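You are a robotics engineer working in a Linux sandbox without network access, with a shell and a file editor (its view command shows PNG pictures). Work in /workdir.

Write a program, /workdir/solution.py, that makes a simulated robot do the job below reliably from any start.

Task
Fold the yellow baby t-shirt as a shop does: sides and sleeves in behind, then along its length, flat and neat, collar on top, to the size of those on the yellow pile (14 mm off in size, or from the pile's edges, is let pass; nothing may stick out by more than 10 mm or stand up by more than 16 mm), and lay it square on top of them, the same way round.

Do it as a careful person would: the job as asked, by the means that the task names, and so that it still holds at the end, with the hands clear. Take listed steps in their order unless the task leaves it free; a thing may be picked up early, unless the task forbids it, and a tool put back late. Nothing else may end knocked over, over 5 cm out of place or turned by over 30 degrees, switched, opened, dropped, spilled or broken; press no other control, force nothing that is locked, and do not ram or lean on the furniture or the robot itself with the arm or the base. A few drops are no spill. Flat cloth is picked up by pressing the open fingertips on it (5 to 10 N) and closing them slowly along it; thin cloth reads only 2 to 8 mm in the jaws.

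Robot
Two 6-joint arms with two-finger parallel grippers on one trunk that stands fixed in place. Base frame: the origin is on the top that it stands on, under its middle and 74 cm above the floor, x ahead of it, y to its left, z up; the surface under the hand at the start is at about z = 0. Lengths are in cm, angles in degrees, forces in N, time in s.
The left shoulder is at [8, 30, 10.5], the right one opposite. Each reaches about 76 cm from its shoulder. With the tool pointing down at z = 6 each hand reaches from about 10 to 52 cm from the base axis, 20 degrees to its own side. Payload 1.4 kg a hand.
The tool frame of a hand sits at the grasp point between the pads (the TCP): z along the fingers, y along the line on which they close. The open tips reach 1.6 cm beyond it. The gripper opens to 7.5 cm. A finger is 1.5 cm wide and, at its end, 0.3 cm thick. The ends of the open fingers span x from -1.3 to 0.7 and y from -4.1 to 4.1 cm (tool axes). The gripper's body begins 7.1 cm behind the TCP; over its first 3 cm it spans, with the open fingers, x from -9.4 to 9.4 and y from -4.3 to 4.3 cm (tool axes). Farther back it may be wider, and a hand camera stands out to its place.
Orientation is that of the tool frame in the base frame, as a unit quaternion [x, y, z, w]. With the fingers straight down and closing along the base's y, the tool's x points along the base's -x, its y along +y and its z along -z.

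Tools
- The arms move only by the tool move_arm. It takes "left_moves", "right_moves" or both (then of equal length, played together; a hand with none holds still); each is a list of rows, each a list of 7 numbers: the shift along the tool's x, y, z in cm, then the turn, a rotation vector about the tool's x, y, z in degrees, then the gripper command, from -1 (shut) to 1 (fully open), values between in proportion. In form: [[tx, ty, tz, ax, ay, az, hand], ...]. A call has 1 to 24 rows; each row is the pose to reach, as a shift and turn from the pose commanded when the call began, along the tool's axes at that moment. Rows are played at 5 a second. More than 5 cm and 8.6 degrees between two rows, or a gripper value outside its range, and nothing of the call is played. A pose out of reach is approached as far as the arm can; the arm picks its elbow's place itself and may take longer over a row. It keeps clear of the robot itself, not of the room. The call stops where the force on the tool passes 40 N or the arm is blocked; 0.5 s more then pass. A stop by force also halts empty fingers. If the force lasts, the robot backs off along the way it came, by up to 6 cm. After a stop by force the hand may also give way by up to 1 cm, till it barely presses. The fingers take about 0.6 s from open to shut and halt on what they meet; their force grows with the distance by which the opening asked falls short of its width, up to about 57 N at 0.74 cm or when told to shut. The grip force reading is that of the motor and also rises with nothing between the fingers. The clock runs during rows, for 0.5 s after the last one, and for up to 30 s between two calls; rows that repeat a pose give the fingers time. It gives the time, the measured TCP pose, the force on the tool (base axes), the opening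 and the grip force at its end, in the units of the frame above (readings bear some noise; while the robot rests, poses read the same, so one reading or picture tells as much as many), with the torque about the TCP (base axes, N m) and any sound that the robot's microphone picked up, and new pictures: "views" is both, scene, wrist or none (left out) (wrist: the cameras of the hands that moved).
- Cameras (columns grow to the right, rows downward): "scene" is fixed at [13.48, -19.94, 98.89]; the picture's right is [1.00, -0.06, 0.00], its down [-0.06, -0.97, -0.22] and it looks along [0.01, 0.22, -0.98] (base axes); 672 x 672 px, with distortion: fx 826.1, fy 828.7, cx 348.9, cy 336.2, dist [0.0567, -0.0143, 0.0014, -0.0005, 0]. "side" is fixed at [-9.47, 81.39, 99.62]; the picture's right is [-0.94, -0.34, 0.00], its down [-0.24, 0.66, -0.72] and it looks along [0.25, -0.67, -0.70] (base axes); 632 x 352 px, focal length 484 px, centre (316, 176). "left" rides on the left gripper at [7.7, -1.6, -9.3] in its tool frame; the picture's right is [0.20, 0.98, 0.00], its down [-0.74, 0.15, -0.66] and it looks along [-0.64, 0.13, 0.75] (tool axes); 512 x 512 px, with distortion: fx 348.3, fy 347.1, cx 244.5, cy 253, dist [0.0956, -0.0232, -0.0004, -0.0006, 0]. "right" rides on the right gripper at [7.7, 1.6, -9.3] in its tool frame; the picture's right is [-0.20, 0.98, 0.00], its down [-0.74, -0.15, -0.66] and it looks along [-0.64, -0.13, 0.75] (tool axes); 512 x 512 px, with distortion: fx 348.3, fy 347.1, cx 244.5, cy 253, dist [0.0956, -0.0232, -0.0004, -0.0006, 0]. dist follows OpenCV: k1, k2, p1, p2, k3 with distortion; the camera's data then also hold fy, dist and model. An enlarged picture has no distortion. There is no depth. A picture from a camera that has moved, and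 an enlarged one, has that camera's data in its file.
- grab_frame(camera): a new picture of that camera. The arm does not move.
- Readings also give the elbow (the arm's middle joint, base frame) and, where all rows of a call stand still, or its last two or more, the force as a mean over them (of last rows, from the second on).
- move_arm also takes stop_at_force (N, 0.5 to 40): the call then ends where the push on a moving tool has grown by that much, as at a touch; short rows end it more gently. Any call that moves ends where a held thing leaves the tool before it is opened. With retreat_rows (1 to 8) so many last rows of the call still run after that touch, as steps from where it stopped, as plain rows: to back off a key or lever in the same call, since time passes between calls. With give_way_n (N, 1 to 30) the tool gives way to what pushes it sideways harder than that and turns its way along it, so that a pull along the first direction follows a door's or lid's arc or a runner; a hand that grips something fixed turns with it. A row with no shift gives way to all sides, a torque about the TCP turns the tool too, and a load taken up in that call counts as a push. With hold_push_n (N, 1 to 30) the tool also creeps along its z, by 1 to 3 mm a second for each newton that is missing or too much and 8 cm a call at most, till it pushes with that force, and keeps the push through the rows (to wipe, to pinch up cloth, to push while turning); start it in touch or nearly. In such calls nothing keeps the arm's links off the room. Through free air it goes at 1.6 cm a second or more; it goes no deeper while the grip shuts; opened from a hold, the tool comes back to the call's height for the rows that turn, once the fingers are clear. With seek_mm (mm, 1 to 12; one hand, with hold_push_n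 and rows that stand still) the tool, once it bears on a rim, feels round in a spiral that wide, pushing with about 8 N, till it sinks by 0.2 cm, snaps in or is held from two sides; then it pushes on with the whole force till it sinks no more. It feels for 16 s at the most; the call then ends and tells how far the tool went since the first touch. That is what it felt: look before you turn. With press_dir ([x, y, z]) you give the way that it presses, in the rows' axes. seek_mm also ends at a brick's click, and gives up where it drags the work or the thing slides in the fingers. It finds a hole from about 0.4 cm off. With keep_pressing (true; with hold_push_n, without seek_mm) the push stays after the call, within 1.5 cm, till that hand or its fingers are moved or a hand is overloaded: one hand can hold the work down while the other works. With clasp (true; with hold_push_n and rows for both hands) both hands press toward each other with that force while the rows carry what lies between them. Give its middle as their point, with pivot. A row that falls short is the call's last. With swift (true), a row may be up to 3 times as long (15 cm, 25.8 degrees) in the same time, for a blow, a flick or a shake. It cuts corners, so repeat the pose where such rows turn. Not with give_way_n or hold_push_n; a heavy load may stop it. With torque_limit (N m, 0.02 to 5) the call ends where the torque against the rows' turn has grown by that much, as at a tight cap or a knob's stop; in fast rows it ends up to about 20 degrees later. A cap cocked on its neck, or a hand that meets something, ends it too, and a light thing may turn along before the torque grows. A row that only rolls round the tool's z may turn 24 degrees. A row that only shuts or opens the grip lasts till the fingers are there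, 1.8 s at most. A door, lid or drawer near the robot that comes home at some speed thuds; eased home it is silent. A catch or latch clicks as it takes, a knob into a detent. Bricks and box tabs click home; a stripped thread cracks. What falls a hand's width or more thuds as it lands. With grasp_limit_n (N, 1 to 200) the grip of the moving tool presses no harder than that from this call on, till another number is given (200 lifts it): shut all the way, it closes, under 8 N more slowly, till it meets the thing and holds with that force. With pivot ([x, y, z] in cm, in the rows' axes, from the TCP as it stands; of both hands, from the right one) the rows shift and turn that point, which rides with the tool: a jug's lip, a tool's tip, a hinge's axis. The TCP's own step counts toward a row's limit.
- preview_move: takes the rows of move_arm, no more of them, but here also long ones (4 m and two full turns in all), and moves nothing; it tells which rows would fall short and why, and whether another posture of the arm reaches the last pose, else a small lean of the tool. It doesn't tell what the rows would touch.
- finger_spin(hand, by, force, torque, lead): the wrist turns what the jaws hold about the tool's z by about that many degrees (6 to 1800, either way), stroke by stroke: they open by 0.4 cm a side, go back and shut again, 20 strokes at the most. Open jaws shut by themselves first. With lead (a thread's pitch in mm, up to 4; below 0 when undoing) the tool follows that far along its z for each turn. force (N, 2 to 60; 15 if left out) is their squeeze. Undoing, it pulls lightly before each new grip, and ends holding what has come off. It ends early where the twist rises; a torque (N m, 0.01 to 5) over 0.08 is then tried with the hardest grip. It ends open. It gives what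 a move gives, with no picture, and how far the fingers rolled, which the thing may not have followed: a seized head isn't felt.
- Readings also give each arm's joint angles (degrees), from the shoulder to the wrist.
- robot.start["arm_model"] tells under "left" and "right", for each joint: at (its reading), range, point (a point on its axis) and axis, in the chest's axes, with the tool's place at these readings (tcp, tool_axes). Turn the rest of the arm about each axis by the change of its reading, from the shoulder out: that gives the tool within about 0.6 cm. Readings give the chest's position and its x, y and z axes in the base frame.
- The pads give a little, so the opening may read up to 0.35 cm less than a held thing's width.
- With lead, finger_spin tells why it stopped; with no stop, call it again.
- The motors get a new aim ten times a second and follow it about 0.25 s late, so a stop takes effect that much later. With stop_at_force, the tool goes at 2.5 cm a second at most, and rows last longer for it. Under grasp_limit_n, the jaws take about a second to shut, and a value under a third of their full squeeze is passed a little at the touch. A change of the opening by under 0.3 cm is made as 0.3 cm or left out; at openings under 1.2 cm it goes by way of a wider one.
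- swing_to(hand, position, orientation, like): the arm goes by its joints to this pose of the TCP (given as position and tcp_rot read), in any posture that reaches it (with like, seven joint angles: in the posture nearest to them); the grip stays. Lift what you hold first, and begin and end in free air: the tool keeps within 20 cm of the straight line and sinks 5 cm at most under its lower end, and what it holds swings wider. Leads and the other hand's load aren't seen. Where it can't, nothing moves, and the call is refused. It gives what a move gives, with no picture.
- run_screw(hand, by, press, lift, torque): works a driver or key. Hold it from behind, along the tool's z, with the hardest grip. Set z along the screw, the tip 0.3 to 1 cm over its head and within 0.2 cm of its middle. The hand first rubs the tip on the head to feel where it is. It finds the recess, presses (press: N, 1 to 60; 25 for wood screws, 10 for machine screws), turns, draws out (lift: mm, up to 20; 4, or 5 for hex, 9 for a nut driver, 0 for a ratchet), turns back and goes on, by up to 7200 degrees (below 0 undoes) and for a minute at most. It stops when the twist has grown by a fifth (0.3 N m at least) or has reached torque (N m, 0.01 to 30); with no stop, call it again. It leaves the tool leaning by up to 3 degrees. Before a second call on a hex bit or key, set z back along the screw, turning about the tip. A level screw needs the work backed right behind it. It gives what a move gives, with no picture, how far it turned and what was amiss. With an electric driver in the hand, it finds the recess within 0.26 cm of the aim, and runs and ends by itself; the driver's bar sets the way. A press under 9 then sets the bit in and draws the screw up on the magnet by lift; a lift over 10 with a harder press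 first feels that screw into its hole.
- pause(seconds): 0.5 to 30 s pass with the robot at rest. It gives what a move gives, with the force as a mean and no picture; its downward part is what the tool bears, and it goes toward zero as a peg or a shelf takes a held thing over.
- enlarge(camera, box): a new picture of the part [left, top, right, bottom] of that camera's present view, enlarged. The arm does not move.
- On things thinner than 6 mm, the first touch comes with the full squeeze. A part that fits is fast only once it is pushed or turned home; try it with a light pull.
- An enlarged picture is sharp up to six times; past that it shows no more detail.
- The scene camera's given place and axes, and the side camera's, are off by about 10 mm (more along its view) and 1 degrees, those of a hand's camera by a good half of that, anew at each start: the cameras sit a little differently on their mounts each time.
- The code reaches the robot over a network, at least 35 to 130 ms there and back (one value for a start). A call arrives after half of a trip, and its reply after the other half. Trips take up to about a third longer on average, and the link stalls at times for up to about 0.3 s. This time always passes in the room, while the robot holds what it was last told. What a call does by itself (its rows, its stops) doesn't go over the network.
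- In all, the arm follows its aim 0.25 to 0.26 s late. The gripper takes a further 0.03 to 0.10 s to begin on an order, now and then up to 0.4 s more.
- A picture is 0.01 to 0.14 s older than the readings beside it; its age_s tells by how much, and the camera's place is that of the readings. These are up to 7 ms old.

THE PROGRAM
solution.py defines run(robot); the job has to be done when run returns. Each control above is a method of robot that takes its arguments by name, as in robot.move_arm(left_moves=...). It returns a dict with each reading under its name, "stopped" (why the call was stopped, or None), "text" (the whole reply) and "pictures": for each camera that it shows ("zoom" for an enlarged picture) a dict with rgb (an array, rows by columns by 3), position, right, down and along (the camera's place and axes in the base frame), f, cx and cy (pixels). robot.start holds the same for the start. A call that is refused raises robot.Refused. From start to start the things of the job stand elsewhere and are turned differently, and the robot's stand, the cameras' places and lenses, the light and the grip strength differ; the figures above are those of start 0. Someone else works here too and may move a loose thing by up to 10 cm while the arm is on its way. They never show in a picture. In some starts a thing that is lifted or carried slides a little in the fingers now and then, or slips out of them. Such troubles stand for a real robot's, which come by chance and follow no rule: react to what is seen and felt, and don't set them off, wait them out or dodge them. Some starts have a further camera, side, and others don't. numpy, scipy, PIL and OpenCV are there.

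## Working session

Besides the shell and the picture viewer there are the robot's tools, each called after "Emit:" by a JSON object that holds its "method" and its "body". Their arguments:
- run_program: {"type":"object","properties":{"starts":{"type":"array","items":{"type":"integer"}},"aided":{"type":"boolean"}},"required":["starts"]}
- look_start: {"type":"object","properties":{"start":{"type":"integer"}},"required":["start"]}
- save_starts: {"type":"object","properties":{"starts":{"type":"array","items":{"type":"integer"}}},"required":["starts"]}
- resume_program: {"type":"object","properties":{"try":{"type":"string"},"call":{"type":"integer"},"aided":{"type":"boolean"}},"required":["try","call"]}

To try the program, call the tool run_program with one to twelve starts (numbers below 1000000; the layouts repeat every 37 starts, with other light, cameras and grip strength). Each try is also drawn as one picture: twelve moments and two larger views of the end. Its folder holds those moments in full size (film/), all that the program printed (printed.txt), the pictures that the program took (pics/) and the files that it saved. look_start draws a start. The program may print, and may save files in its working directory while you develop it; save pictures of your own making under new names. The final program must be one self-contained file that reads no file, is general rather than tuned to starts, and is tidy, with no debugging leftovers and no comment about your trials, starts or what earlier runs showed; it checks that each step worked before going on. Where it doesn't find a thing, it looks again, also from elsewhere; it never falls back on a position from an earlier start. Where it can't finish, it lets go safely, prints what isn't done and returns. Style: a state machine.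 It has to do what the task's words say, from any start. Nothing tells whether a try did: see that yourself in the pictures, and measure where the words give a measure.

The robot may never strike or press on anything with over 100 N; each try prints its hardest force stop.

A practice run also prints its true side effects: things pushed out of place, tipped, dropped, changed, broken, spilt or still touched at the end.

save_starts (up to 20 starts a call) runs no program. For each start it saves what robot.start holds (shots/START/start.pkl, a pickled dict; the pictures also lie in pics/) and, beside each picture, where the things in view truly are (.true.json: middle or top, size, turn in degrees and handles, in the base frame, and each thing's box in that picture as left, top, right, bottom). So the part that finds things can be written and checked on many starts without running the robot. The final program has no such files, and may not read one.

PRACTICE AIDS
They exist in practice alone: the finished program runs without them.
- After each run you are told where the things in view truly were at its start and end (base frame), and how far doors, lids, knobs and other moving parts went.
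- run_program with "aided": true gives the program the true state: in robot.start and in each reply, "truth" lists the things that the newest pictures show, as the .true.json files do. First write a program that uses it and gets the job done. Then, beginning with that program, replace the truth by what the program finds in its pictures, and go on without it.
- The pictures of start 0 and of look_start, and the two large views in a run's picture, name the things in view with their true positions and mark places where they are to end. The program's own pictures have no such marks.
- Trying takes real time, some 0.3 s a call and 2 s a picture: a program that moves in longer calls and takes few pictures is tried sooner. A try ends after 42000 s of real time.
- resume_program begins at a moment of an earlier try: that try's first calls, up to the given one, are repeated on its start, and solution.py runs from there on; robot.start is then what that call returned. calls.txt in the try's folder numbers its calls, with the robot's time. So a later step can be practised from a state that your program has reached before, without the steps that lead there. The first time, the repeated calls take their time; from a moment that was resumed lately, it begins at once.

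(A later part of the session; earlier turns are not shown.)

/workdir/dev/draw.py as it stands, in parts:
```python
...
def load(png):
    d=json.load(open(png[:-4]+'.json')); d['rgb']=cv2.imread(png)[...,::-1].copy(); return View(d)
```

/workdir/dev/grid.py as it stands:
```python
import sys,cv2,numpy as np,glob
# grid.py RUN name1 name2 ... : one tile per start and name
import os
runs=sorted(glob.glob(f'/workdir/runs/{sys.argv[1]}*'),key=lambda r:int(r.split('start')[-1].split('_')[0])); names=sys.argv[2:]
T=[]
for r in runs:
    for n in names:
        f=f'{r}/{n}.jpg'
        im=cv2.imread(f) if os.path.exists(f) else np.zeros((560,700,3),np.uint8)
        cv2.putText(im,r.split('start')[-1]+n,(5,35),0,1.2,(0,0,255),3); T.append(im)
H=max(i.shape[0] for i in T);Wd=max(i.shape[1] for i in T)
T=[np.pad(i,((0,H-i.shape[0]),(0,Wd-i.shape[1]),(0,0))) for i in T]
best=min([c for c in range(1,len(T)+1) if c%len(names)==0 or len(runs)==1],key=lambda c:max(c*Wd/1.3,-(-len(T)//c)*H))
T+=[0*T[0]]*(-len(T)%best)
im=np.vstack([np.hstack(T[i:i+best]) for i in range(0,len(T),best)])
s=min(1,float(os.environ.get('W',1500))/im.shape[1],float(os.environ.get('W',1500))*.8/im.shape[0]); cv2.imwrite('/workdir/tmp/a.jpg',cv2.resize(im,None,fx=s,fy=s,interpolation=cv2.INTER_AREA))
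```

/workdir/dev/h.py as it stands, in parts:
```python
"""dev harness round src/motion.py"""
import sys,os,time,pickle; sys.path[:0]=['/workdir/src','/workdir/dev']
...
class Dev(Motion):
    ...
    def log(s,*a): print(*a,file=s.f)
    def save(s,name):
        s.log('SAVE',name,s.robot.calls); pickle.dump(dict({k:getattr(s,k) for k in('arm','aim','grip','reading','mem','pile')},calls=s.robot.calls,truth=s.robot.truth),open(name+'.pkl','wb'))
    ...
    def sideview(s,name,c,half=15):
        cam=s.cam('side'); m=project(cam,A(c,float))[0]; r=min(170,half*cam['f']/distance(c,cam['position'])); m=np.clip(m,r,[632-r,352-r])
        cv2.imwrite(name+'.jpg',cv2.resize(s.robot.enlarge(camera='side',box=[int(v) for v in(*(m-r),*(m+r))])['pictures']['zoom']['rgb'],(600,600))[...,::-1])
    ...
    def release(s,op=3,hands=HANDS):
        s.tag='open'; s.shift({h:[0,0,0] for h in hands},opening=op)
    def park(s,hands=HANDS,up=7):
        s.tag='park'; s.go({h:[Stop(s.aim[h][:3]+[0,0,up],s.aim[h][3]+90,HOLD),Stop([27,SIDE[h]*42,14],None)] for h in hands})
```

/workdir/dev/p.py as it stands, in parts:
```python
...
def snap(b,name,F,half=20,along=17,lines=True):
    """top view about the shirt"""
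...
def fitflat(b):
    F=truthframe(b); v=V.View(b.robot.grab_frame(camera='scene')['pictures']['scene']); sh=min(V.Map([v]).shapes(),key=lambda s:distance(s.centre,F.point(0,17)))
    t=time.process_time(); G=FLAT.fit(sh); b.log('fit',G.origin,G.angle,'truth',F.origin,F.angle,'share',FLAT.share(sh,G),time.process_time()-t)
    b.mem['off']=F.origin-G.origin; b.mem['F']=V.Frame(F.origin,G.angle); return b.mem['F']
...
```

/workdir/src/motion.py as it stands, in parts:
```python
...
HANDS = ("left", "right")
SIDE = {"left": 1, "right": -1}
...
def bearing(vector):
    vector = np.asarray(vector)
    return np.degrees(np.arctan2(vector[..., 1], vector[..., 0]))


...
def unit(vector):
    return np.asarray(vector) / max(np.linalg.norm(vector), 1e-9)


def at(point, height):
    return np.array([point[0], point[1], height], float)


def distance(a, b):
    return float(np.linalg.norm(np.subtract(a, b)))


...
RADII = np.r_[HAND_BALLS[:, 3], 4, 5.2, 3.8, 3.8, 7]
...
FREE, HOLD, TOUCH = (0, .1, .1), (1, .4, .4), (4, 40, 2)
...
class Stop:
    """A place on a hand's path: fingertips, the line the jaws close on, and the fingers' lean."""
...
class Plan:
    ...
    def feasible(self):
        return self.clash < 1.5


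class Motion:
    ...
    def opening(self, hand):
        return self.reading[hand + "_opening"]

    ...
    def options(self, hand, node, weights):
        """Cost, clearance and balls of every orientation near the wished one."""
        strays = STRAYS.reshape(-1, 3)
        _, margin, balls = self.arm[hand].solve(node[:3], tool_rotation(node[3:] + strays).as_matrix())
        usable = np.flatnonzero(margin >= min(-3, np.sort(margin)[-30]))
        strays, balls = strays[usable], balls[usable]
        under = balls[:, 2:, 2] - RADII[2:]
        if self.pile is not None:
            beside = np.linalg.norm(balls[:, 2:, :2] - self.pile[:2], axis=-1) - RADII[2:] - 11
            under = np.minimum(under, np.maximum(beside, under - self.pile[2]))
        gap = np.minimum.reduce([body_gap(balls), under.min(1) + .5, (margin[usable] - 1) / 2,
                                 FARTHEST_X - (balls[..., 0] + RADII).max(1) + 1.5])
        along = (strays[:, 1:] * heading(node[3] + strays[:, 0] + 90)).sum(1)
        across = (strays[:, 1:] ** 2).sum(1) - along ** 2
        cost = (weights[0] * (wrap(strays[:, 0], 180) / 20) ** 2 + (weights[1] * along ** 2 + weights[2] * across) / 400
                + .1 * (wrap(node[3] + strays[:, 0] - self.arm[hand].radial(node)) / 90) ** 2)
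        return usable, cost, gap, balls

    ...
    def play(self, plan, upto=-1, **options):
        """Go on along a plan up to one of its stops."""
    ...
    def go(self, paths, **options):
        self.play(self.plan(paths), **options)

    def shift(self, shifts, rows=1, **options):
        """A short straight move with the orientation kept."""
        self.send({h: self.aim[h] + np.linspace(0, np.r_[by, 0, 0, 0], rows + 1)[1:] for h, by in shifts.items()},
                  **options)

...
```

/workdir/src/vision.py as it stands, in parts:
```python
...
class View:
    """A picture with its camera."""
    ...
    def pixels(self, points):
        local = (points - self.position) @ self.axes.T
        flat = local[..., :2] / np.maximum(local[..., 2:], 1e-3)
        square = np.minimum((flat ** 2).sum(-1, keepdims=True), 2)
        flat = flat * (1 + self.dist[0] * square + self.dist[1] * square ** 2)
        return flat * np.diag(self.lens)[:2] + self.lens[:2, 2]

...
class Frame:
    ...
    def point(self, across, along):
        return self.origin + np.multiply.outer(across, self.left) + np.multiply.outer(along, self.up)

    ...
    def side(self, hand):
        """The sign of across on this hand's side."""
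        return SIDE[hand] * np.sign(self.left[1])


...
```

View /workdir/tmp/a.jpg

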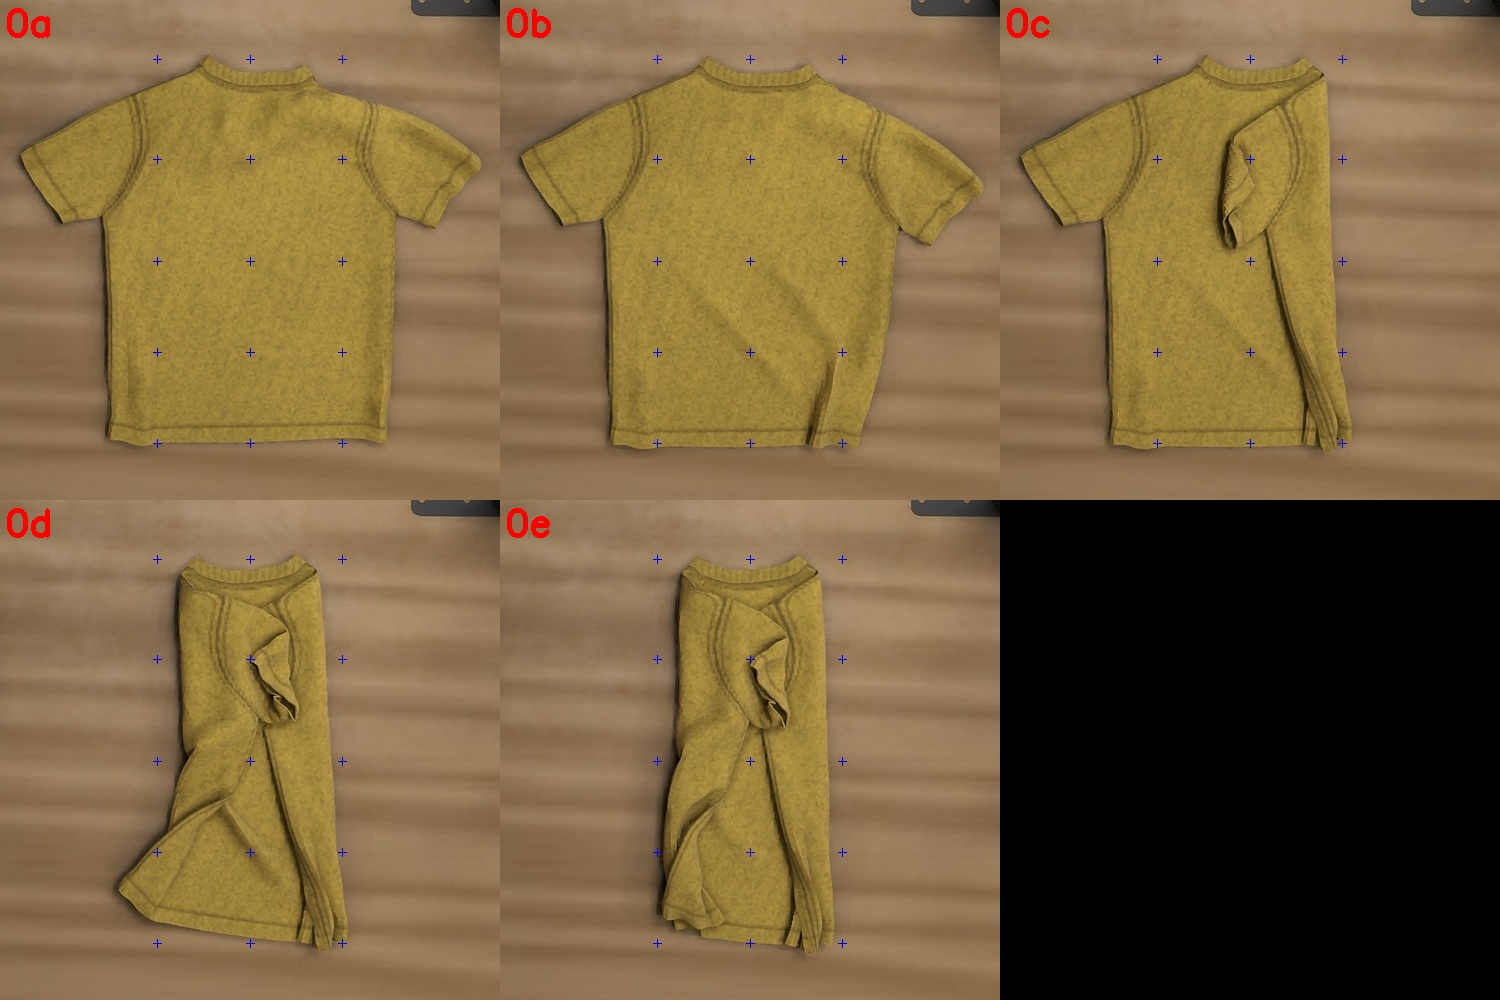

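```bash
cd /workdir && cat >> dev/p.py <<'EOF'
def wrist(b,name,h,half=95):
    pic=b.reading['pictures'].get(h) or b.robot.grab_frame(camera=h)['pictures'][h]; v=V.View(pic); u=v.pixels(b.tip(h)).astype(int)
    box=[int(x) for x in(max(0,u[0]-half),max(0,u[1]-half),min(512,u[0]+half),min(512,u[1]+half))]
    cv2.imwrite(name+'.jpg',cv2.resize(b.robot.enlarge(camera=h,box=box)['pictures']['zoom']['rgb'],(500,500))[...,::-1])
def flip(b,h,edge,target,mode,name,op=3,bite=1.5,stay=1.,t0=0,t1=0,zr=1.2,hk=.8,grip=1.,rel=2.5,wipe=0,press=.8):
    v=unit(target-edge); j=bearing(v)+90*(mode=='across'); R=distance(edge,target)/2; c=(edge+target)/2; r=R-grip; end=target-v*grip
    T=TOUCH if mode!='across' else (4,40,10); Hd=(1,2,2)
    if mode=='scoop':
        s,k=np.sin(np.radians(t0)),np.cos(np.radians(t0)); off=at(v*k*op/2,s*op/2); a=at(edge-v*1.5,-press)+off; g=at(edge+v*bite,-press)+off
        pre=[Stop(a+[0,0,9],j),Stop(a+[0,0,3],j,T,v*t0),Stop(a,j,T,v*t0,speed=9),Stop(g,j,T,v*t0,speed=7)]; close=-off*stay
    else:
        g=at(edge+v*(bite-op/2*(mode=='along')),-press); pre=[Stop(g+[0,0,9],j),Stop(g+[0,0,3.3],j,T,v*t0),Stop(g,j,T,v*t0,speed=9)]; close=np.r_[v*op/2*stay*(mode=='along'),0]
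    L=lambda k:v*(t0*(1-k)-t1*k)
    plan=b.plan({h:pre+[Stop(at(c-v*r*.65,.6*r*hk+.5),j,Hd,L(.2),speed=12),Stop(at(c,r*hk+.8),j,Hd,L(.5),speed=15),Stop(at(c+.7*(end-c),.6*r*hk+zr*.7),j,Hd,L(.85),speed=15),Stop(at(end,zr),j,Hd,L(1),speed=10)]})
    n=len(pre); b.tag='down'; b.play(plan,n-1,opening=op); b.tag='close'; b.shift({h:close},rows=2,opening=0,over=2); b.log('PINCH',name,mode,b.opening(h))
    b.tag='flip'; b.play(plan,n); wrist(b,name+'1',h); b.play(plan); b.release(rel,[h])
    if wipe: b.shift({h:np.r_[v*wipe,0]},rows=3)
    b.shift({h:[0,0,4]},rows=2); wrist(b,name+'2',h,130)
EOF
cat > solution.py <<'EOF'
import sys; sys.path.insert(0,'/workdir/dev')
from p import *
@safe
def run(robot):
    b=Dev(robot,'016_start0/s2'); F=fitflat(b); W=8.6
    def one(h,l,u,*a,**k):
        s=F.side(h); flip(b,h,F.point(s*l,u),F.point(s*(2*W-l),u),*a,**k)
    one('left',12.4,1.5,'along','a',op=3,bite=1.5,t1=25)
    one('left',18.4,23,'across','b',op=3,bite=.7,t0=25,t1=35); b.park(['left'])
    one('right',12.4,1.5,'scoop','c',op=2.5,bite=2,t0=45,t1=25); snap(b,'x',F,22)
    one('right',18.6,23,'scoop','d',op=2.5,bite=2,t0=45,t1=25); b.park(['right']); snap(b,'y',F,22); b.save('s3')
EOF
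```

```text
(no output)
```

Emit:
{"method": "resume_program", "body": {"try": "016_start0", "call": 15, "aided": true}}

```text
start 0: the program ran to its end; ended at 68 s after 19 calls; force stops 0; side effects: baby tee is still touched; picture: runs/022_start0/film.png
truly, at the start (base frame, cm): yellow baby t-shirt middle [20.5, 1.5, 1.7], its own corners (two of the hem, then the upper outer ends) [[21.0, 5.8, 0.2], [18.4, 2.6, 0.2], [28.9, -4.2, 0.2], [13.4, -1.0, 1.2]], the middle of its top edge [16.7, 9.4, 0.3], 35% lying open; folded baby t-shirt middle [22.5, -26.2, 5.0], turned -89.0 degrees; folded baby t-shirt middle [22.9, -26.9, 3.0], turned -88.0 degrees; folded baby t-shirt middle [23.2, -26.4, 1.0], turned -91.0 degrees; aloe sample pack middle [5.5, 54.5, 1.2], turned -86.0 degrees
truly, at the end (base frame, cm): yellow baby t-shirt middle [30.2, 4.1, 0.5], its own corners (two of the hem, then the upper outer ends) [[47.5, 12.6, 0.8], [47.1, -6.4, 0.3], [21.1, -13.6, 0.5], [24.1, 6.1, 3.8]], the middle of its top edge [14.5, 6.7, 0.2], 78% lying open; folded baby t-shirt middle [22.5, -26.2, 5.0], turned -89.0 degrees; folded baby t-shirt middle [22.9, -26.9, 3.0], turned -88.0 degrees; folded baby t-shirt middle [23.2, -26.4, 1.0], turned -91.0 degrees
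truly, parts that move: teal sample box inner wall turns from 90 (shut) to 0 (open) degrees: -0 at the start, -0 to -0 on the way, -0 at the end; teal sample box right front ear turns from 90 (shut) to 0 (open) degrees: -0 at the start, -0 to -0 on the way, -0 at the end; teal sample box front wall turns from 90 (shut) to 0 (open) degrees: -0 at the start, -0 to -0 on the way, -0 at the end
TROUBLE a pose is out of reach
```

```bash
cd /workdir && grep -E "truth|PINCH|TROUBLE|SAVE|plan|down" runs/022_start0/log.txt | cut -c1-150; W=1400 python3 dev/grid.py 022 a1 a2 b1 b2 c1 c2 d1 d2 x y
```

```text
fit [45.20199041  5.98040742] 180.01389174468918 truth [47.1   5.95] 179.73555981837995 share 1.0 0.12650119000000004
  plan cost=8.4 clash=-2.7 cpu=0.2
down #17 t=51.1 w=7 | l [46.1 18.2  0.3] d=[ 0.5 -0.1  1.1] [ 0. 16.  0.] o=3.05
PINCH a along 0.2
  plan cost=1.4 clash=-2.2 cpu=0.1
down #27 t=61.0 w=59 | l [24.9 23.5  0.3] d=[ 0.8 -0.1  1.1] [-90.   0. -25.] o=2.95
PINCH b across 0.3
TROUBLE a pose is out of reach ['left hand out of reach, approached as far as the arm can: row 2 (row 2: joint 4 at its end (1 is at the shoulder); sh
```

View /workdir/tmp/a.jpg

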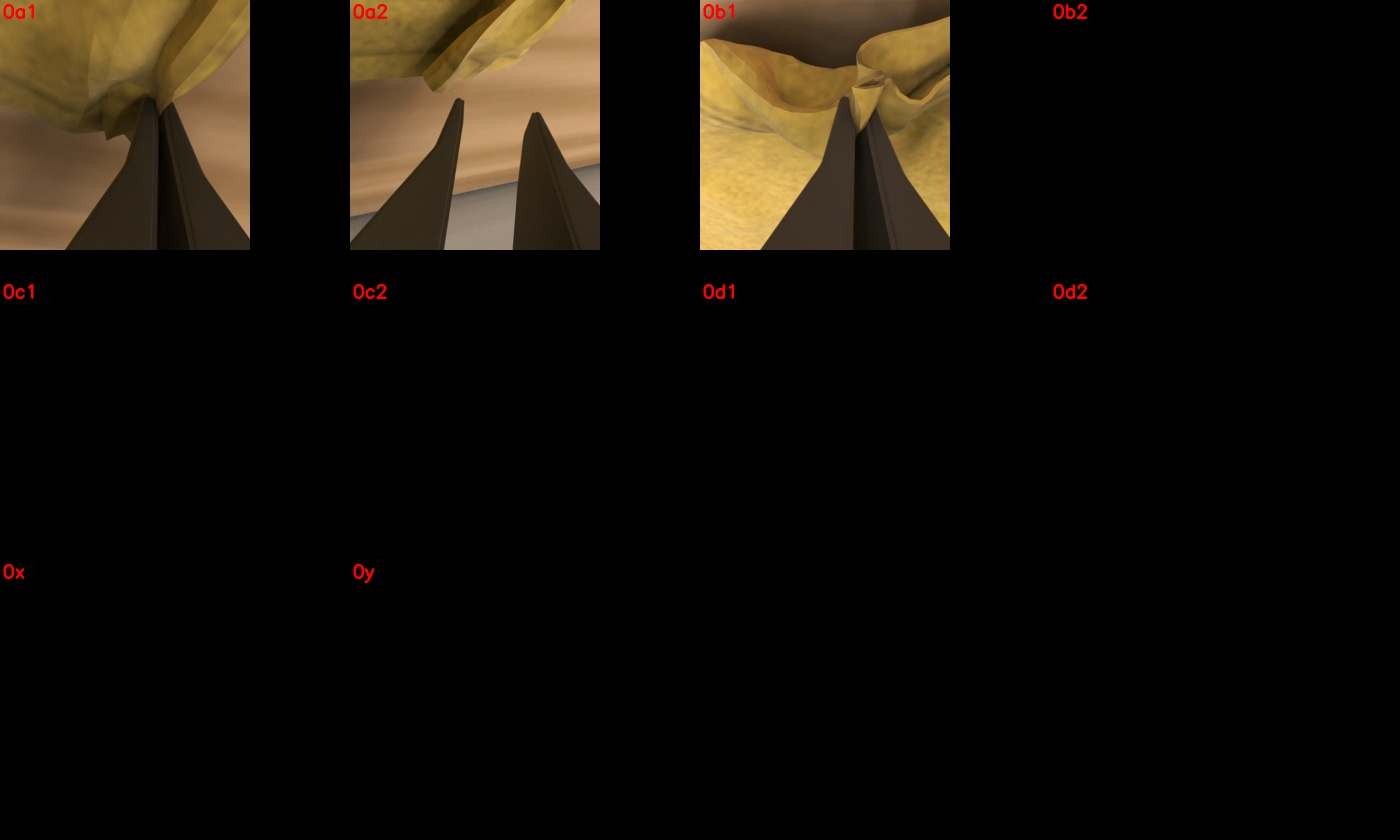

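```bash
cd /workdir && tail -8 runs/022_start0/log.txt | cut -c1-420; python3 -c "
import pickle
s=pickle.load(open('shots/0/start.pkl','rb')); m=s['arm_model']['left']
for k in m: print(k,m[k])"; tail -3 runs/022_start0/calls.txt | cut -c1-600
```

```text
down #27 t=61.0 w=59 | l [24.9 23.5  0.3] d=[ 0.8 -0.1  1.1] [-90.   0. -25.] o=2.95
close #28 t=62.1 w=70 | l [25.7 23.3  0.4] d=[ 1.6 -0.3  1.2] [-90.   0. -25.] o=0.3
PINCH b across 0.3
flip #29 t=63.3 w=80 | l [24.3 20.2  4.7] d=[ 0.2 -0.1 -0. ] [-90.   0. -13.] o=0.3
flip #32 t=65.8 w=99 | l [24.2  5.9  1.7] d=[0.1 0.2 0.5] [-90.  -0.  27.] o=0.3
open #33 t=67.1 w=109 | l [24.3  6.   1.7] d=[0.2 0.2 0.5] [-90.  -0.  27.] o=2.48
TROUBLE a pose is out of reach ['left hand out of reach, approached as far as the arm can: row 2 (row 2: joint 4 at its end (1 is at the shoulder); short by 1.2 cm and 0.0 degrees)']
open #34 t=68.1 w=114 | l [24.2  5.9  3.8] d=[0. 0. 0.] [-90.   0.  27.] o=2.5
at [0.44, 25.92, 0.0, 72.72, 82.5, 89.59, 0.44]
range [[-148.0, 173.0], [-88.0, 118.0], [0.0, 0.0], [2.0, 175.0], [-88.0, 88.0], [2.0, 178.0], [-118.0, 118.0]]
point [[6.0, 30.0, -4.09], [8.0, 29.98, 0.0], [8.0, 29.98, 0.0], [19.54, 29.89, 23.75], [44.66, 29.7, 26.0], [48.46, 29.67, 18.53], [44.44, 29.68, 15.08]]
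axis [[0.0, 0.0, -1.0], [0.0077, 1.0, 0.0], [0.0, 0.0, 0.0], [0.0077, 1.0, 0.0], [0.0077, 1.0, 0.0], [0.9998, -0.0077, -0.0198], [0.0199, 0.007, 0.9998]]
slides [False, False, False, False, False, False, False]
tcp [39.78, 29.59, 2.07]
tool_axes [[-0.9998, 0.0, 0.0199], [-0.0002, 1.0, -0.007], [-0.0199, -0.007, -0.9998]]
32 65.8 s move_arm
33 67.1 s move_arm
34 68.1 s move_arm
```

```bash
cd /workdir && python3 - <<'EOF'
s=open('dev/p.py').read()
s=s.replace("b.shift({h:[0,0,4]},rows=2); wrist(b,name+'2',h,130)","b.go({h:[Stop(b.aim[h][:3]+np.r_[v*1.5,5],j,HOLD,L(.4))]}); wrist(b,name+'2',h,130)")
open('dev/p.py','w').write(s)
EOF
sed -i "s/t0=25,t1=35/t0=25,t1=20/" solution.py
```

```text
(no output)
```

Emit:
{"method": "resume_program", "body": {"try": "016_start0", "call": 15, "aided": true}}

```text
start 0: the program ran to its end; ended at 105 s after 45 calls; force stops 0; side effects: tee pile was pushed out of place; picture: runs/023_start0/film.png
truly, at the start (base frame, cm): yellow baby t-shirt middle [20.5, 1.5, 1.7], its own corners (two of the hem, then the upper outer ends) [[21.0, 5.8, 0.2], [18.4, 2.6, 0.2], [28.9, -4.2, 0.2], [13.4, -1.0, 1.2]], the middle of its top edge [16.7, 9.4, 0.3], 35% lying open; folded baby t-shirt middle [22.5, -26.2, 5.0], turned -89.0 degrees; folded baby t-shirt middle [22.9, -26.9, 3.0], turned -88.0 degrees; folded baby t-shirt middle [23.2, -26.4, 1.0], turned -91.0 degrees; aloe sample pack middle [5.5, 54.5, 1.2], turned -86.0 degrees
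truly, at the end (base frame, cm): yellow baby t-shirt middle [30.1, 6.3, 0.8], its own corners (two of the hem, then the upper outer ends) [[46.5, 10.9, 1.6], [47.8, 2.7, 1.3], [19.6, 4.7, 3.0], [21.5, 7.6, 1.3]], the middle of its top edge [14.5, 5.6, 0.2], 52% lying open; folded baby t-shirt middle [22.9, -28.1, 3.0], turned -92.0 degrees; folded baby t-shirt middle [23.4, -27.6, 1.0], turned -94.0 degrees; rose sample pack middle [15.0, 54.5, 1.2], turned -95.0 degrees; folded baby t-shirt middle [29.9, -20.5, 4.6], turned -41.0 degrees; aloe sample pack middle [5.5, 54.5, 1.2], turned -86.0 degrees
truly, parts that move: teal sample box inner wall turns from 90 (shut) to 0 (open) degrees: -0 at the start, -0 to -0 on the way, -0 at the end; teal sample box right front ear turns from 90 (shut) to 0 (open) degrees: -0 at the start, -0 to -0 on the way, -0 at the end; teal sample box front wall turns from 90 (shut) to 0 (open) degrees: -0 at the start, -0 to -0 on the way, -0 at the end
```

```bash
cd /workdir && grep -E "truth|PINCH|TROUBLE|SAVE|down|close" runs/023_start0/log.txt | cut -c1-150; W=1400 python3 dev/grid.py 023 b2 c1 c2 d1 d2 x y
```

```text
fit [45.20199041  5.98040742] 180.01389174468918 truth [47.1   5.95] 179.73555981837995 share 1.0 0.15516930000000007
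down #17 t=51.1 w=9 | l [46.1 18.2  0.2] d=[ 0.5 -0.1  1. ] [ 0. 16.  0.] o=3.05
close #18 t=52.1 w=19 | l [46.2 17.2  0.3] d=[0.6 0.3 1.1] [ 0. 16.  0.] o=0.2
PINCH a along 0.2
down #27 t=61.6 w=85 | l [24.7 23.5  0.4] d=[ 0.6 -0.1  1.2] [-90.   0. -25.] o=2.98
close #28 t=67.6 w=128 | l [25.4 23.3  0.4] d=[ 1.3 -0.4  1.2] [-90.   0. -25.] o=0.38
PINCH b across 0.38
down #38 t=81.6 w=200 | r [45.3 -3.7  0.2] d=[-0.3 -0.1  0.1] [ 0. 16. 45.] o=2.5
close #39 t=82.5 w=207 | r [45.8 -4.3 -0.4] d=[0.1 0.1 0.4] [ 0. 16. 45.] o=0.0
PINCH c scoop 0.0
   truth x 3.0 [[-5.2, 0.5], [11.6, -0.3], [19.6, 25.7], [-1.7, 24.6], [-0.6, 32.5]] {'centre': [30.2, 4.1, 0.6], 'lies_open': 0.76}
down #49 t=93.4 w=247 | r [23.7 -9.6  1.1] d=[-0.4  0.2  1. ] [ 30. -24.  29.] o=2.48
close #50 t=94.8 w=261 | r [24.  -9.9  0.4] d=[-0.1  0.8  1.2] [ 30. -24.  29.] o=0.17
PINCH d scoop 0.17
   truth y 3.5 [[-5.0, 0.6], [3.3, -0.7], [1.2, 27.5], [-1.7, 25.6], [0.3, 32.6]] {'centre': [30.1, 6.3, 0.8], 'lies_open': 0.52}
SAVE s3 60
```

View /workdir/tmp/a.jpg

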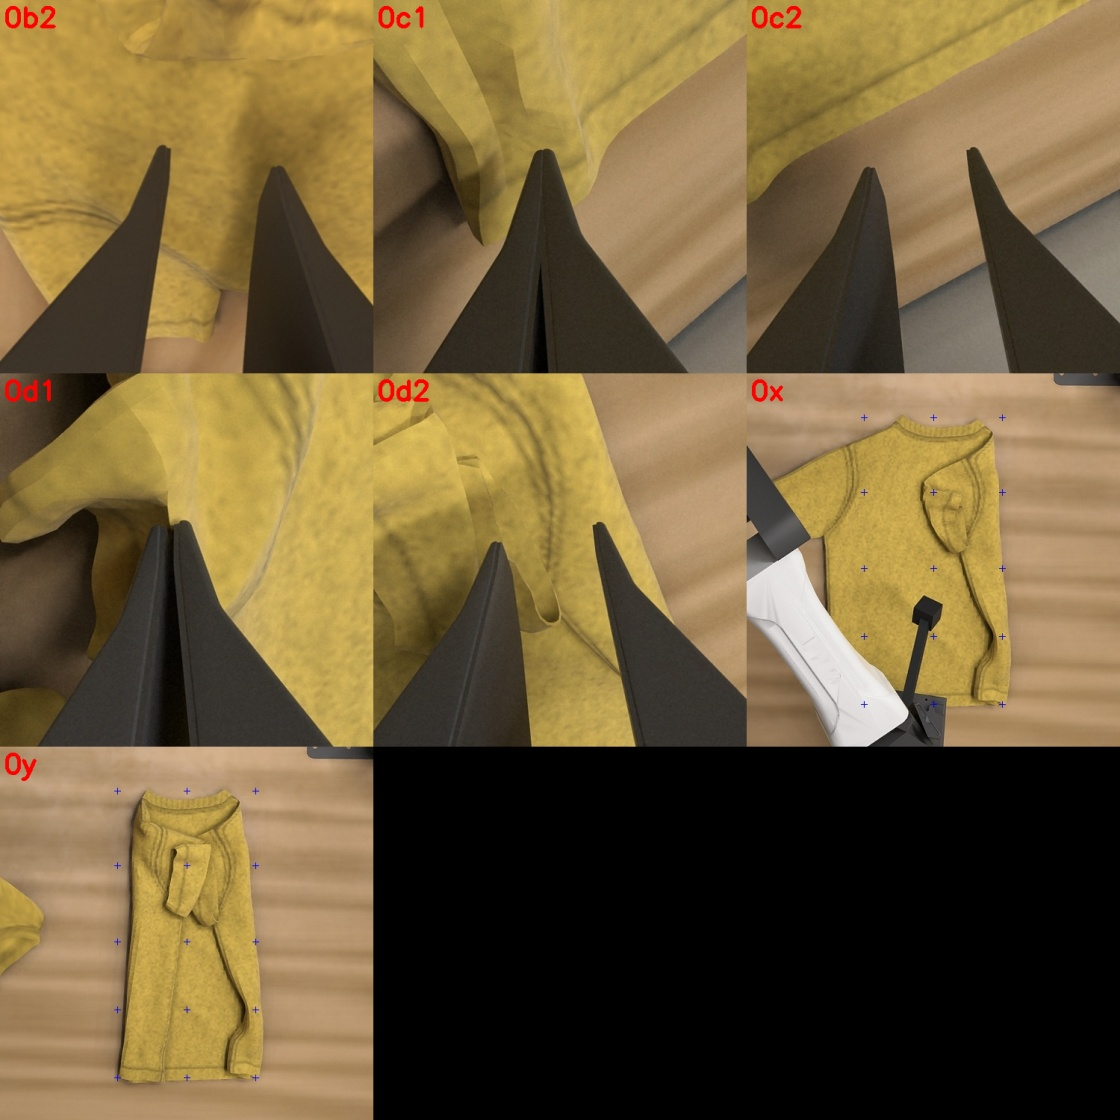

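```bash
cd /workdir && tail -22 runs/023_start0/log.txt | cut -c1-130; ls runs/023_start0/film; python3 -c "
import pickle,sys; sys.path[:0]=['dev','src']
print(pickle.load(open('runs/016_start0/s2.pkl','rb'))['pile'])
import cv2; im=cv2.imread('runs/023_start0/film.png'); print(im.shape); s=1300/im.shape[1]; cv2.imwrite('tmp/a.jpg',cv2.resize(im,None,fx=s,fy=s,interpolation=cv2.INTER_AREA))"
```

```text
down #38 t=81.6 w=200 | r [45.3 -3.7  0.2] d=[-0.3 -0.1  0.1] [ 0. 16. 45.] o=2.5
close #39 t=82.5 w=207 | r [45.8 -4.3 -0.4] d=[0.1 0.1 0.4] [ 0. 16. 45.] o=0.0
PINCH c scoop 0.0
flip #40 t=83.5 w=213 | r [45.4 -4.5  1.3] d=[-0.2 -0.  -0.5] [ 0. 16. 31.] o=0.0
flip #43 t=85.6 w=219 | r [45.6 -0.1  1.4] d=[-0.  -0.2  0.2] [ 0. 16. -9.] o=0.0
open #44 t=86.5 w=227 | r [45.5 -0.1  1.4] d=[-0.1 -0.2  0.2] [ 0. 16. -9.] o=2.5
  plan cost=0.8 clash=-3.5 cpu=0.0
open #45 t=87.9 w=232 | r [45.6  1.7  6. ] d=[-0.   0.1 -0.2] [ 0. 16. 17.] o=2.5
   truth x 3.0 [[-5.2, 0.5], [11.6, -0.3], [19.6, 25.7], [-1.7, 24.6], [-0.6, 32.5]] {'centre': [30.2, 4.1, 0.6], 'lies_open': 0.7
  plan cost=61.6 clash=0.7 cpu=0.2
down #49 t=93.4 w=247 | r [23.7 -9.6  1.1] d=[-0.4  0.2  1. ] [ 30. -24.  29.] o=2.48
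close #50 t=94.8 w=261 | r [24.  -9.9  0.4] d=[-0.1  0.8  1.2] [ 30. -24.  29.] o=0.17
PINCH d scoop 0.17
flip #51 t=96.4 w=275 | r [24.3 -8.5  4.7] d=[ 0.2  0.  -0.1] [ 0. -8. 23.] o=0.17
flip #54 t=98.8 w=297 | r [24.1  6.2  2.2] d=[-0.  -0.1  1. ] [ 0.  0. -9.] o=0.17
open #55 t=99.8 w=305 | r [24.   6.1  1.7] d=[-0.1 -0.2  0.5] [ 0.  0. -9.] o=2.48
  plan cost=0.1 clash=-10.2 cpu=0.0
open #56 t=101.2 w=315 | r [24.  8.  6.] d=[-0.1  0.1 -0.2] [ 0. -0. 17.] o=2.48
  plan cost=0.9 clash=-1.5 cpu=0.1
park #59 t=104.8 w=319 | r [ 26.7 -41.7  13.8] d=[-0.3  0.3 -0.2] [-30.   2.  -1.] o=2.48
   truth y 3.5 [[-5.0, 0.6], [3.3, -0.7], [1.2, 27.5], [-1.7, 25.6], [0.3, 32.6]] {'centre': [30.1, 6.3, 0.8], 'lies_open': 0.52}
SAVE s3 60
00_47s.png
01_48s.png
02_53s.png
03_62s.png
04_68s.png
05_74s.png
06_82s.png
07_88s.png
08_93s.png
09_99s.png
10_105s.png
11_105s.png
[ 22.5 -26.2   6. ]
(1000, 1280, 3)
```

View /workdir/tmp/a.jpg

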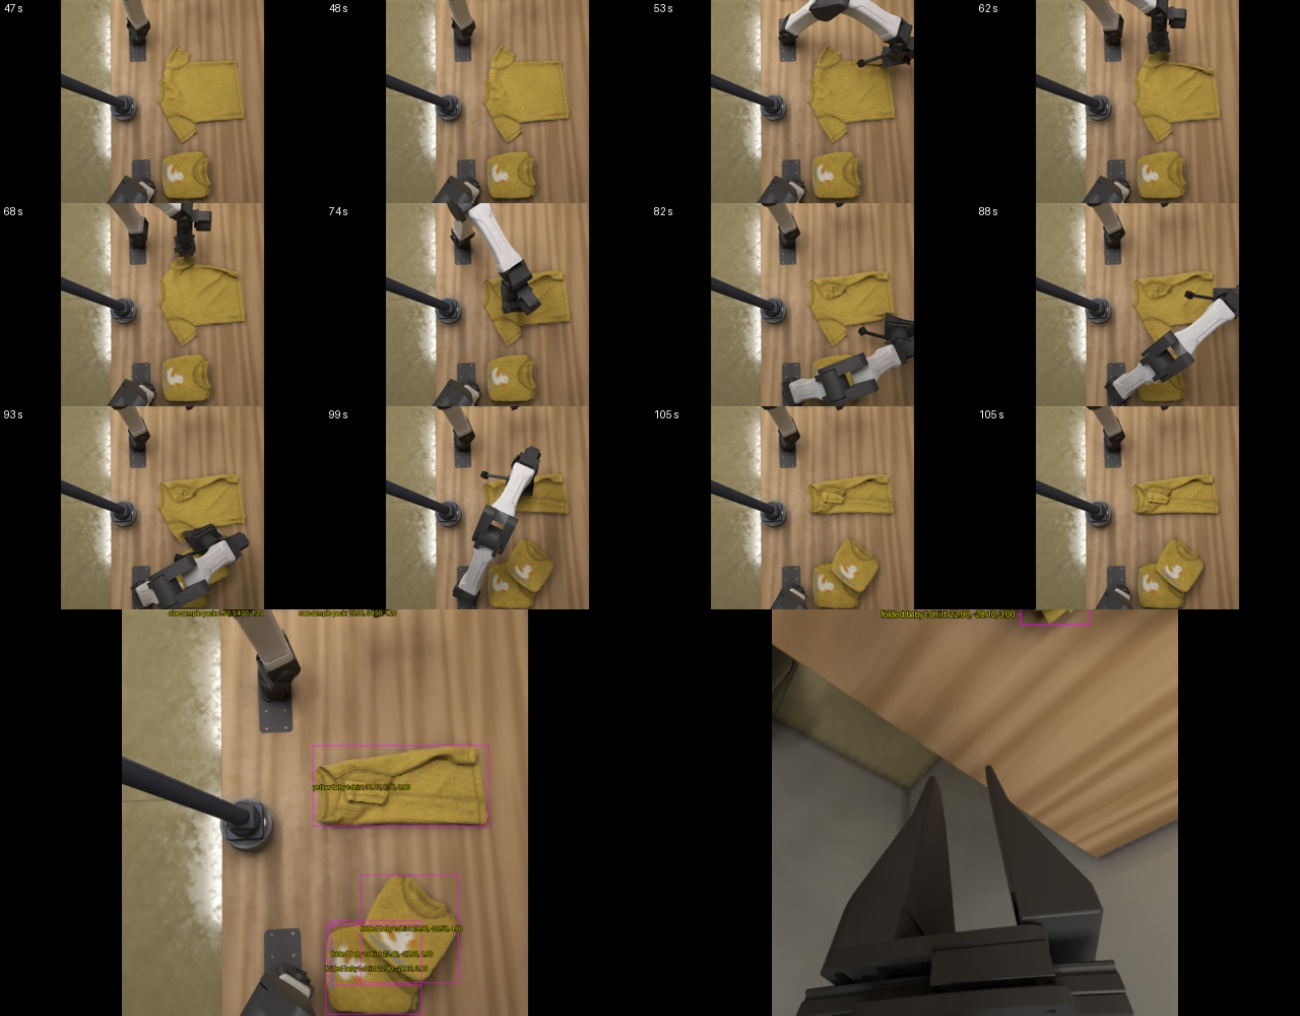

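```bash
cd /workdir && python3 - <<'EOF'
s=open('src/motion.py').read()
s=s.replace("- RADII[2:] - 11\n","- RADII[2:] - 13\n").replace("under - self.pile[2]))","under - self.pile[2] - 2))").replace("self.clash < 1.5","self.clash < .8")
open('src/motion.py','w').write(s)
s=open('dev/p.py').read()
s+='''
def fliptrack(edge,target,mode,op=3,bite=1.5,t0=0,t1=0,zr=1.2,hk=.8,grip=1.,press=.8,stay=1.,drift=0):
    v=unit(target-edge); j=bearing(v)+90*(mode=='across'); R=distance(edge,target)/2; c=(edge+target)/2; r=R-grip; end=target-v*grip
    T=TOUCH if mode!='across' else (4,40,6); Hd=(1,1,1)
    g=at(edge+v*(bite-op/2*(mode=='along')),-press); pre=[Stop(g+[0,0,9],j),Stop(g+[0,0,3.3],j,T,v*t0),Stop(g,j,T,v*t0,speed=9)]; close=np.r_[v*op/2*stay*(mode=='along'),0]
    L=lambda k:v*(t0*(1-k)-t1*k)
    return pre+[Stop(at(c-v*r*.65,.65*r*hk+.5),j,Hd,L(.2),speed=12),Stop(at(c,r*hk+.8),j,Hd,L(.5),speed=15),Stop(at(c+.7*(end-c),.65*r*hk+zr*.7),j,Hd,L(.85),speed=15),Stop(at(end,zr),j,Hd,L(1),speed=10),Stop(at(end+v*1.5,zr+5),j,HOLD,L(.4))],close
def flips(b,moves,mode,op=3,rel=2.5,look=None,**k):
    tr,cl={},{}
    for h,(e,t) in moves.items(): tr[h],cl[h]=fliptrack(e,t,mode,op,**k)
    plan=b.plan(tr); b.tag='down'; b.play(plan,2,opening=op); b.tag='close'; b.shift(cl,rows=2,opening=0,over=2); b.log('PINCH',mode,*[b.opening(h) for h in tr])
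    b.tag='flip'
    if look: b.play(plan,4); look()
    b.play(plan,6); b.release(rel,list(tr)); b.play(plan)
def away(b,hands=HANDS): b.tag='away'; b.go({h:[Stop([27,SIDE[h]*42,14],None)] for h in hands})
'''
open('dev/p.py','w').write(s)
EOF
cat > solution.py <<'EOF'
import sys; sys.path.insert(0,'/workdir/dev')
from p import *
@safe
def run(robot):
    b=Dev(robot,'016_start0/s2'); F=fitflat(b)
    def one(h,l,u,l1,u1,*a,**k):
        s=F.side(h); flips(b,{h:(F.point(s*l,u),F.point(s*l1,u1))},*a,**k)
    one('left',12.4,2.5,4.9,2.2,'along',t1=20)
    one('left',18.4,23,1.3,24,'across',bite=.9,t0=15,t1=15,zr=1.5); away(b,['left'])
    one('right',12.4,5,5.2,4.8,'along',t1=20); away(b,['right']); snap(b,'a',F,20)
    one('right',18.6,23,1.6,24,'across',bite=.9,t0=10,t1=15,zr=2.2); away(b,['right']); snap(b,'b',F,20); b.save('s3')
    flips(b,{h:(F.point(F.side(h)*6,0),F.point(F.side(h)*6.2,31)) for h in HANDS},'across',bite=.9,t0=20,t1=20,zr=2.8,hk=.85,look=lambda:b.sideview('m',at(F.point(0,16),7),18)); away(b)
    b.mem['z']=1.5; snap(b,'c',F,20); b.sideview('d',at(F.point(0,24),1),13); b.save('s4')
EOF
```

```text
(no output)
```

Emit:
{"method": "resume_program", "body": {"try": "016_start0", "call": 15, "aided": true}}

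```text
start 0: the program ran to its end; ended at 113 s after 37 calls; force stops 0; side effects: none; picture: runs/024_start0/film.png
truly, at the start (base frame, cm): yellow baby t-shirt middle [20.5, 1.5, 1.7], its own corners (two of the hem, then the upper outer ends) [[21.0, 5.8, 0.2], [18.4, 2.6, 0.2], [28.9, -4.2, 0.2], [13.4, -1.0, 1.2]], the middle of its top edge [16.7, 9.4, 0.3], 35% lying open; folded baby t-shirt middle [22.5, -26.2, 5.0], turned -89.0 degrees; folded baby t-shirt middle [22.9, -26.9, 3.0], turned -88.0 degrees; folded baby t-shirt middle [23.2, -26.4, 1.0], turned -91.0 degrees; aloe sample pack middle [5.5, 54.5, 1.2], turned -86.0 degrees
truly, at the end (base frame, cm): yellow baby t-shirt middle [24.3, 4.7, 1.5], its own corners (two of the hem, then the upper outer ends) [[31.4, -0.9, 1.9], [22.6, 1.2, 2.4], [20.4, 2.0, 2.3], [22.2, 10.3, 3.1]], the middle of its top edge [13.6, 7.9, 0.2], 38% lying open; camomile sample pack middle [24.5, 54.5, 1.2], turned -88.0 degrees; folded baby t-shirt middle [22.5, -26.2, 5.0], turned -89.0 degrees; folded baby t-shirt middle [22.9, -26.9, 3.0], turned -88.0 degrees; folded baby t-shirt middle [23.2, -26.4, 1.0], turned -91.0 degrees; rose sample pack middle [15.0, 54.5, 1.2], turned -95.0 degrees; teal sample box inner wall middle [15.0, 68.2, 0.2], turned to -0.0 degrees (shut 90.0, open 0.0); teal sample box right front ear middle [27.6, 73.6, 0.2], turned to -0.0 degrees (shut 90.0, open 0.0); teal sample box front wall middle [15.0, 73.7, 0.2], turned to -0.0 degrees (shut 90.0, open 0.0)
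truly, parts that move: teal sample box inner wall turns from 90 (shut) to 0 (open) degrees: -0 at the start, -0 to -0 on the way, -0 at the end; teal sample box right front ear turns from 90 (shut) to 0 (open) degrees: -0 at the start, -0 to -0 on the way, -0 at the end; teal sample box front wall turns from 90 (shut) to 0 (open) degrees: -0 at the start, -0 to -0 on the way, -0 at the end
```

```bash
cd /workdir && grep -E "truth|PINCH|TROUBLE|SAVE|close" runs/024_start0/log.txt | cut -c1-150; grep plan runs/024_start0/log.txt | tail -2; W=1300 python3 dev/grid.py 024 a b m c d
```

```text
fit [45.20199041  5.98040742] 180.01389174468918 truth [47.1   5.95] 179.73555981837995 share 1.0 0.15209178
close #18 t=51.8 w=20 | l [45.3 17.   0.3] d=[0.6 0.2 1.1] [ 2. 16.  0.] o=0.23
PINCH along 0.23
close #23 t=62.0 w=95 | l [25.6 23.1  0.3] d=[ 1.5 -0.3  1.1] [-93.  -1. -15.] o=0.3
PINCH across 0.3
close #29 t=74.4 w=188 | r [42.3 -4.8  0.2] d=[0.1 0.1 1. ] [-2.  8.  0.] o=0.33
PINCH along 0.33
   truth a 3.3 [[-7.4, -0.8], [10.3, 0.4], [19.0, 22.3], [-4.3, 24.5], [-0.1, 32.1]] {'centre': [30.8, 4.9, 0.7], 'lies_open': 0.72}
close #36 t=87.7 w=268 | r [ 24.8 -11.7   0.7] d=[0.7 0.1 1.5] [93. -1. -6.] o=0.2
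PINCH across 0.2
   truth b 3.3 [[-7.4, -0.8], [12.0, 0.7], [3.9, 24.6], [-4.4, 24.4], [-0.1, 32.1]] {'centre': [30.6, 6.5, 0.8], 'lies_open': 0.59}
SAVE s3 41
close #43 t=102.4 w=375 | l [46.4 12.1  0.5] d=[0.2 0.1 1.3] [-0. 12.  0.] o=0.0 | r [46.7  0.2  0.2] d=[0.5 0.3 1. ] [ 0. 12.  8.] o=0.17
PINCH across 0.0 0.17
   truth c 5.4 [[6.8, 15.7], [4.7, 24.5], [3.9, 26.7], [-4.4, 24.9], [-2.0, 33.5]] {'centre': [24.3, 4.7, 1.5], 'lies_open': 0.38}
SAVE s4 52
  plan cost=122.8 clash=-0.3 cpu=0.6
  plan cost=0.3 clash=-2.7 cpu=0.2
```

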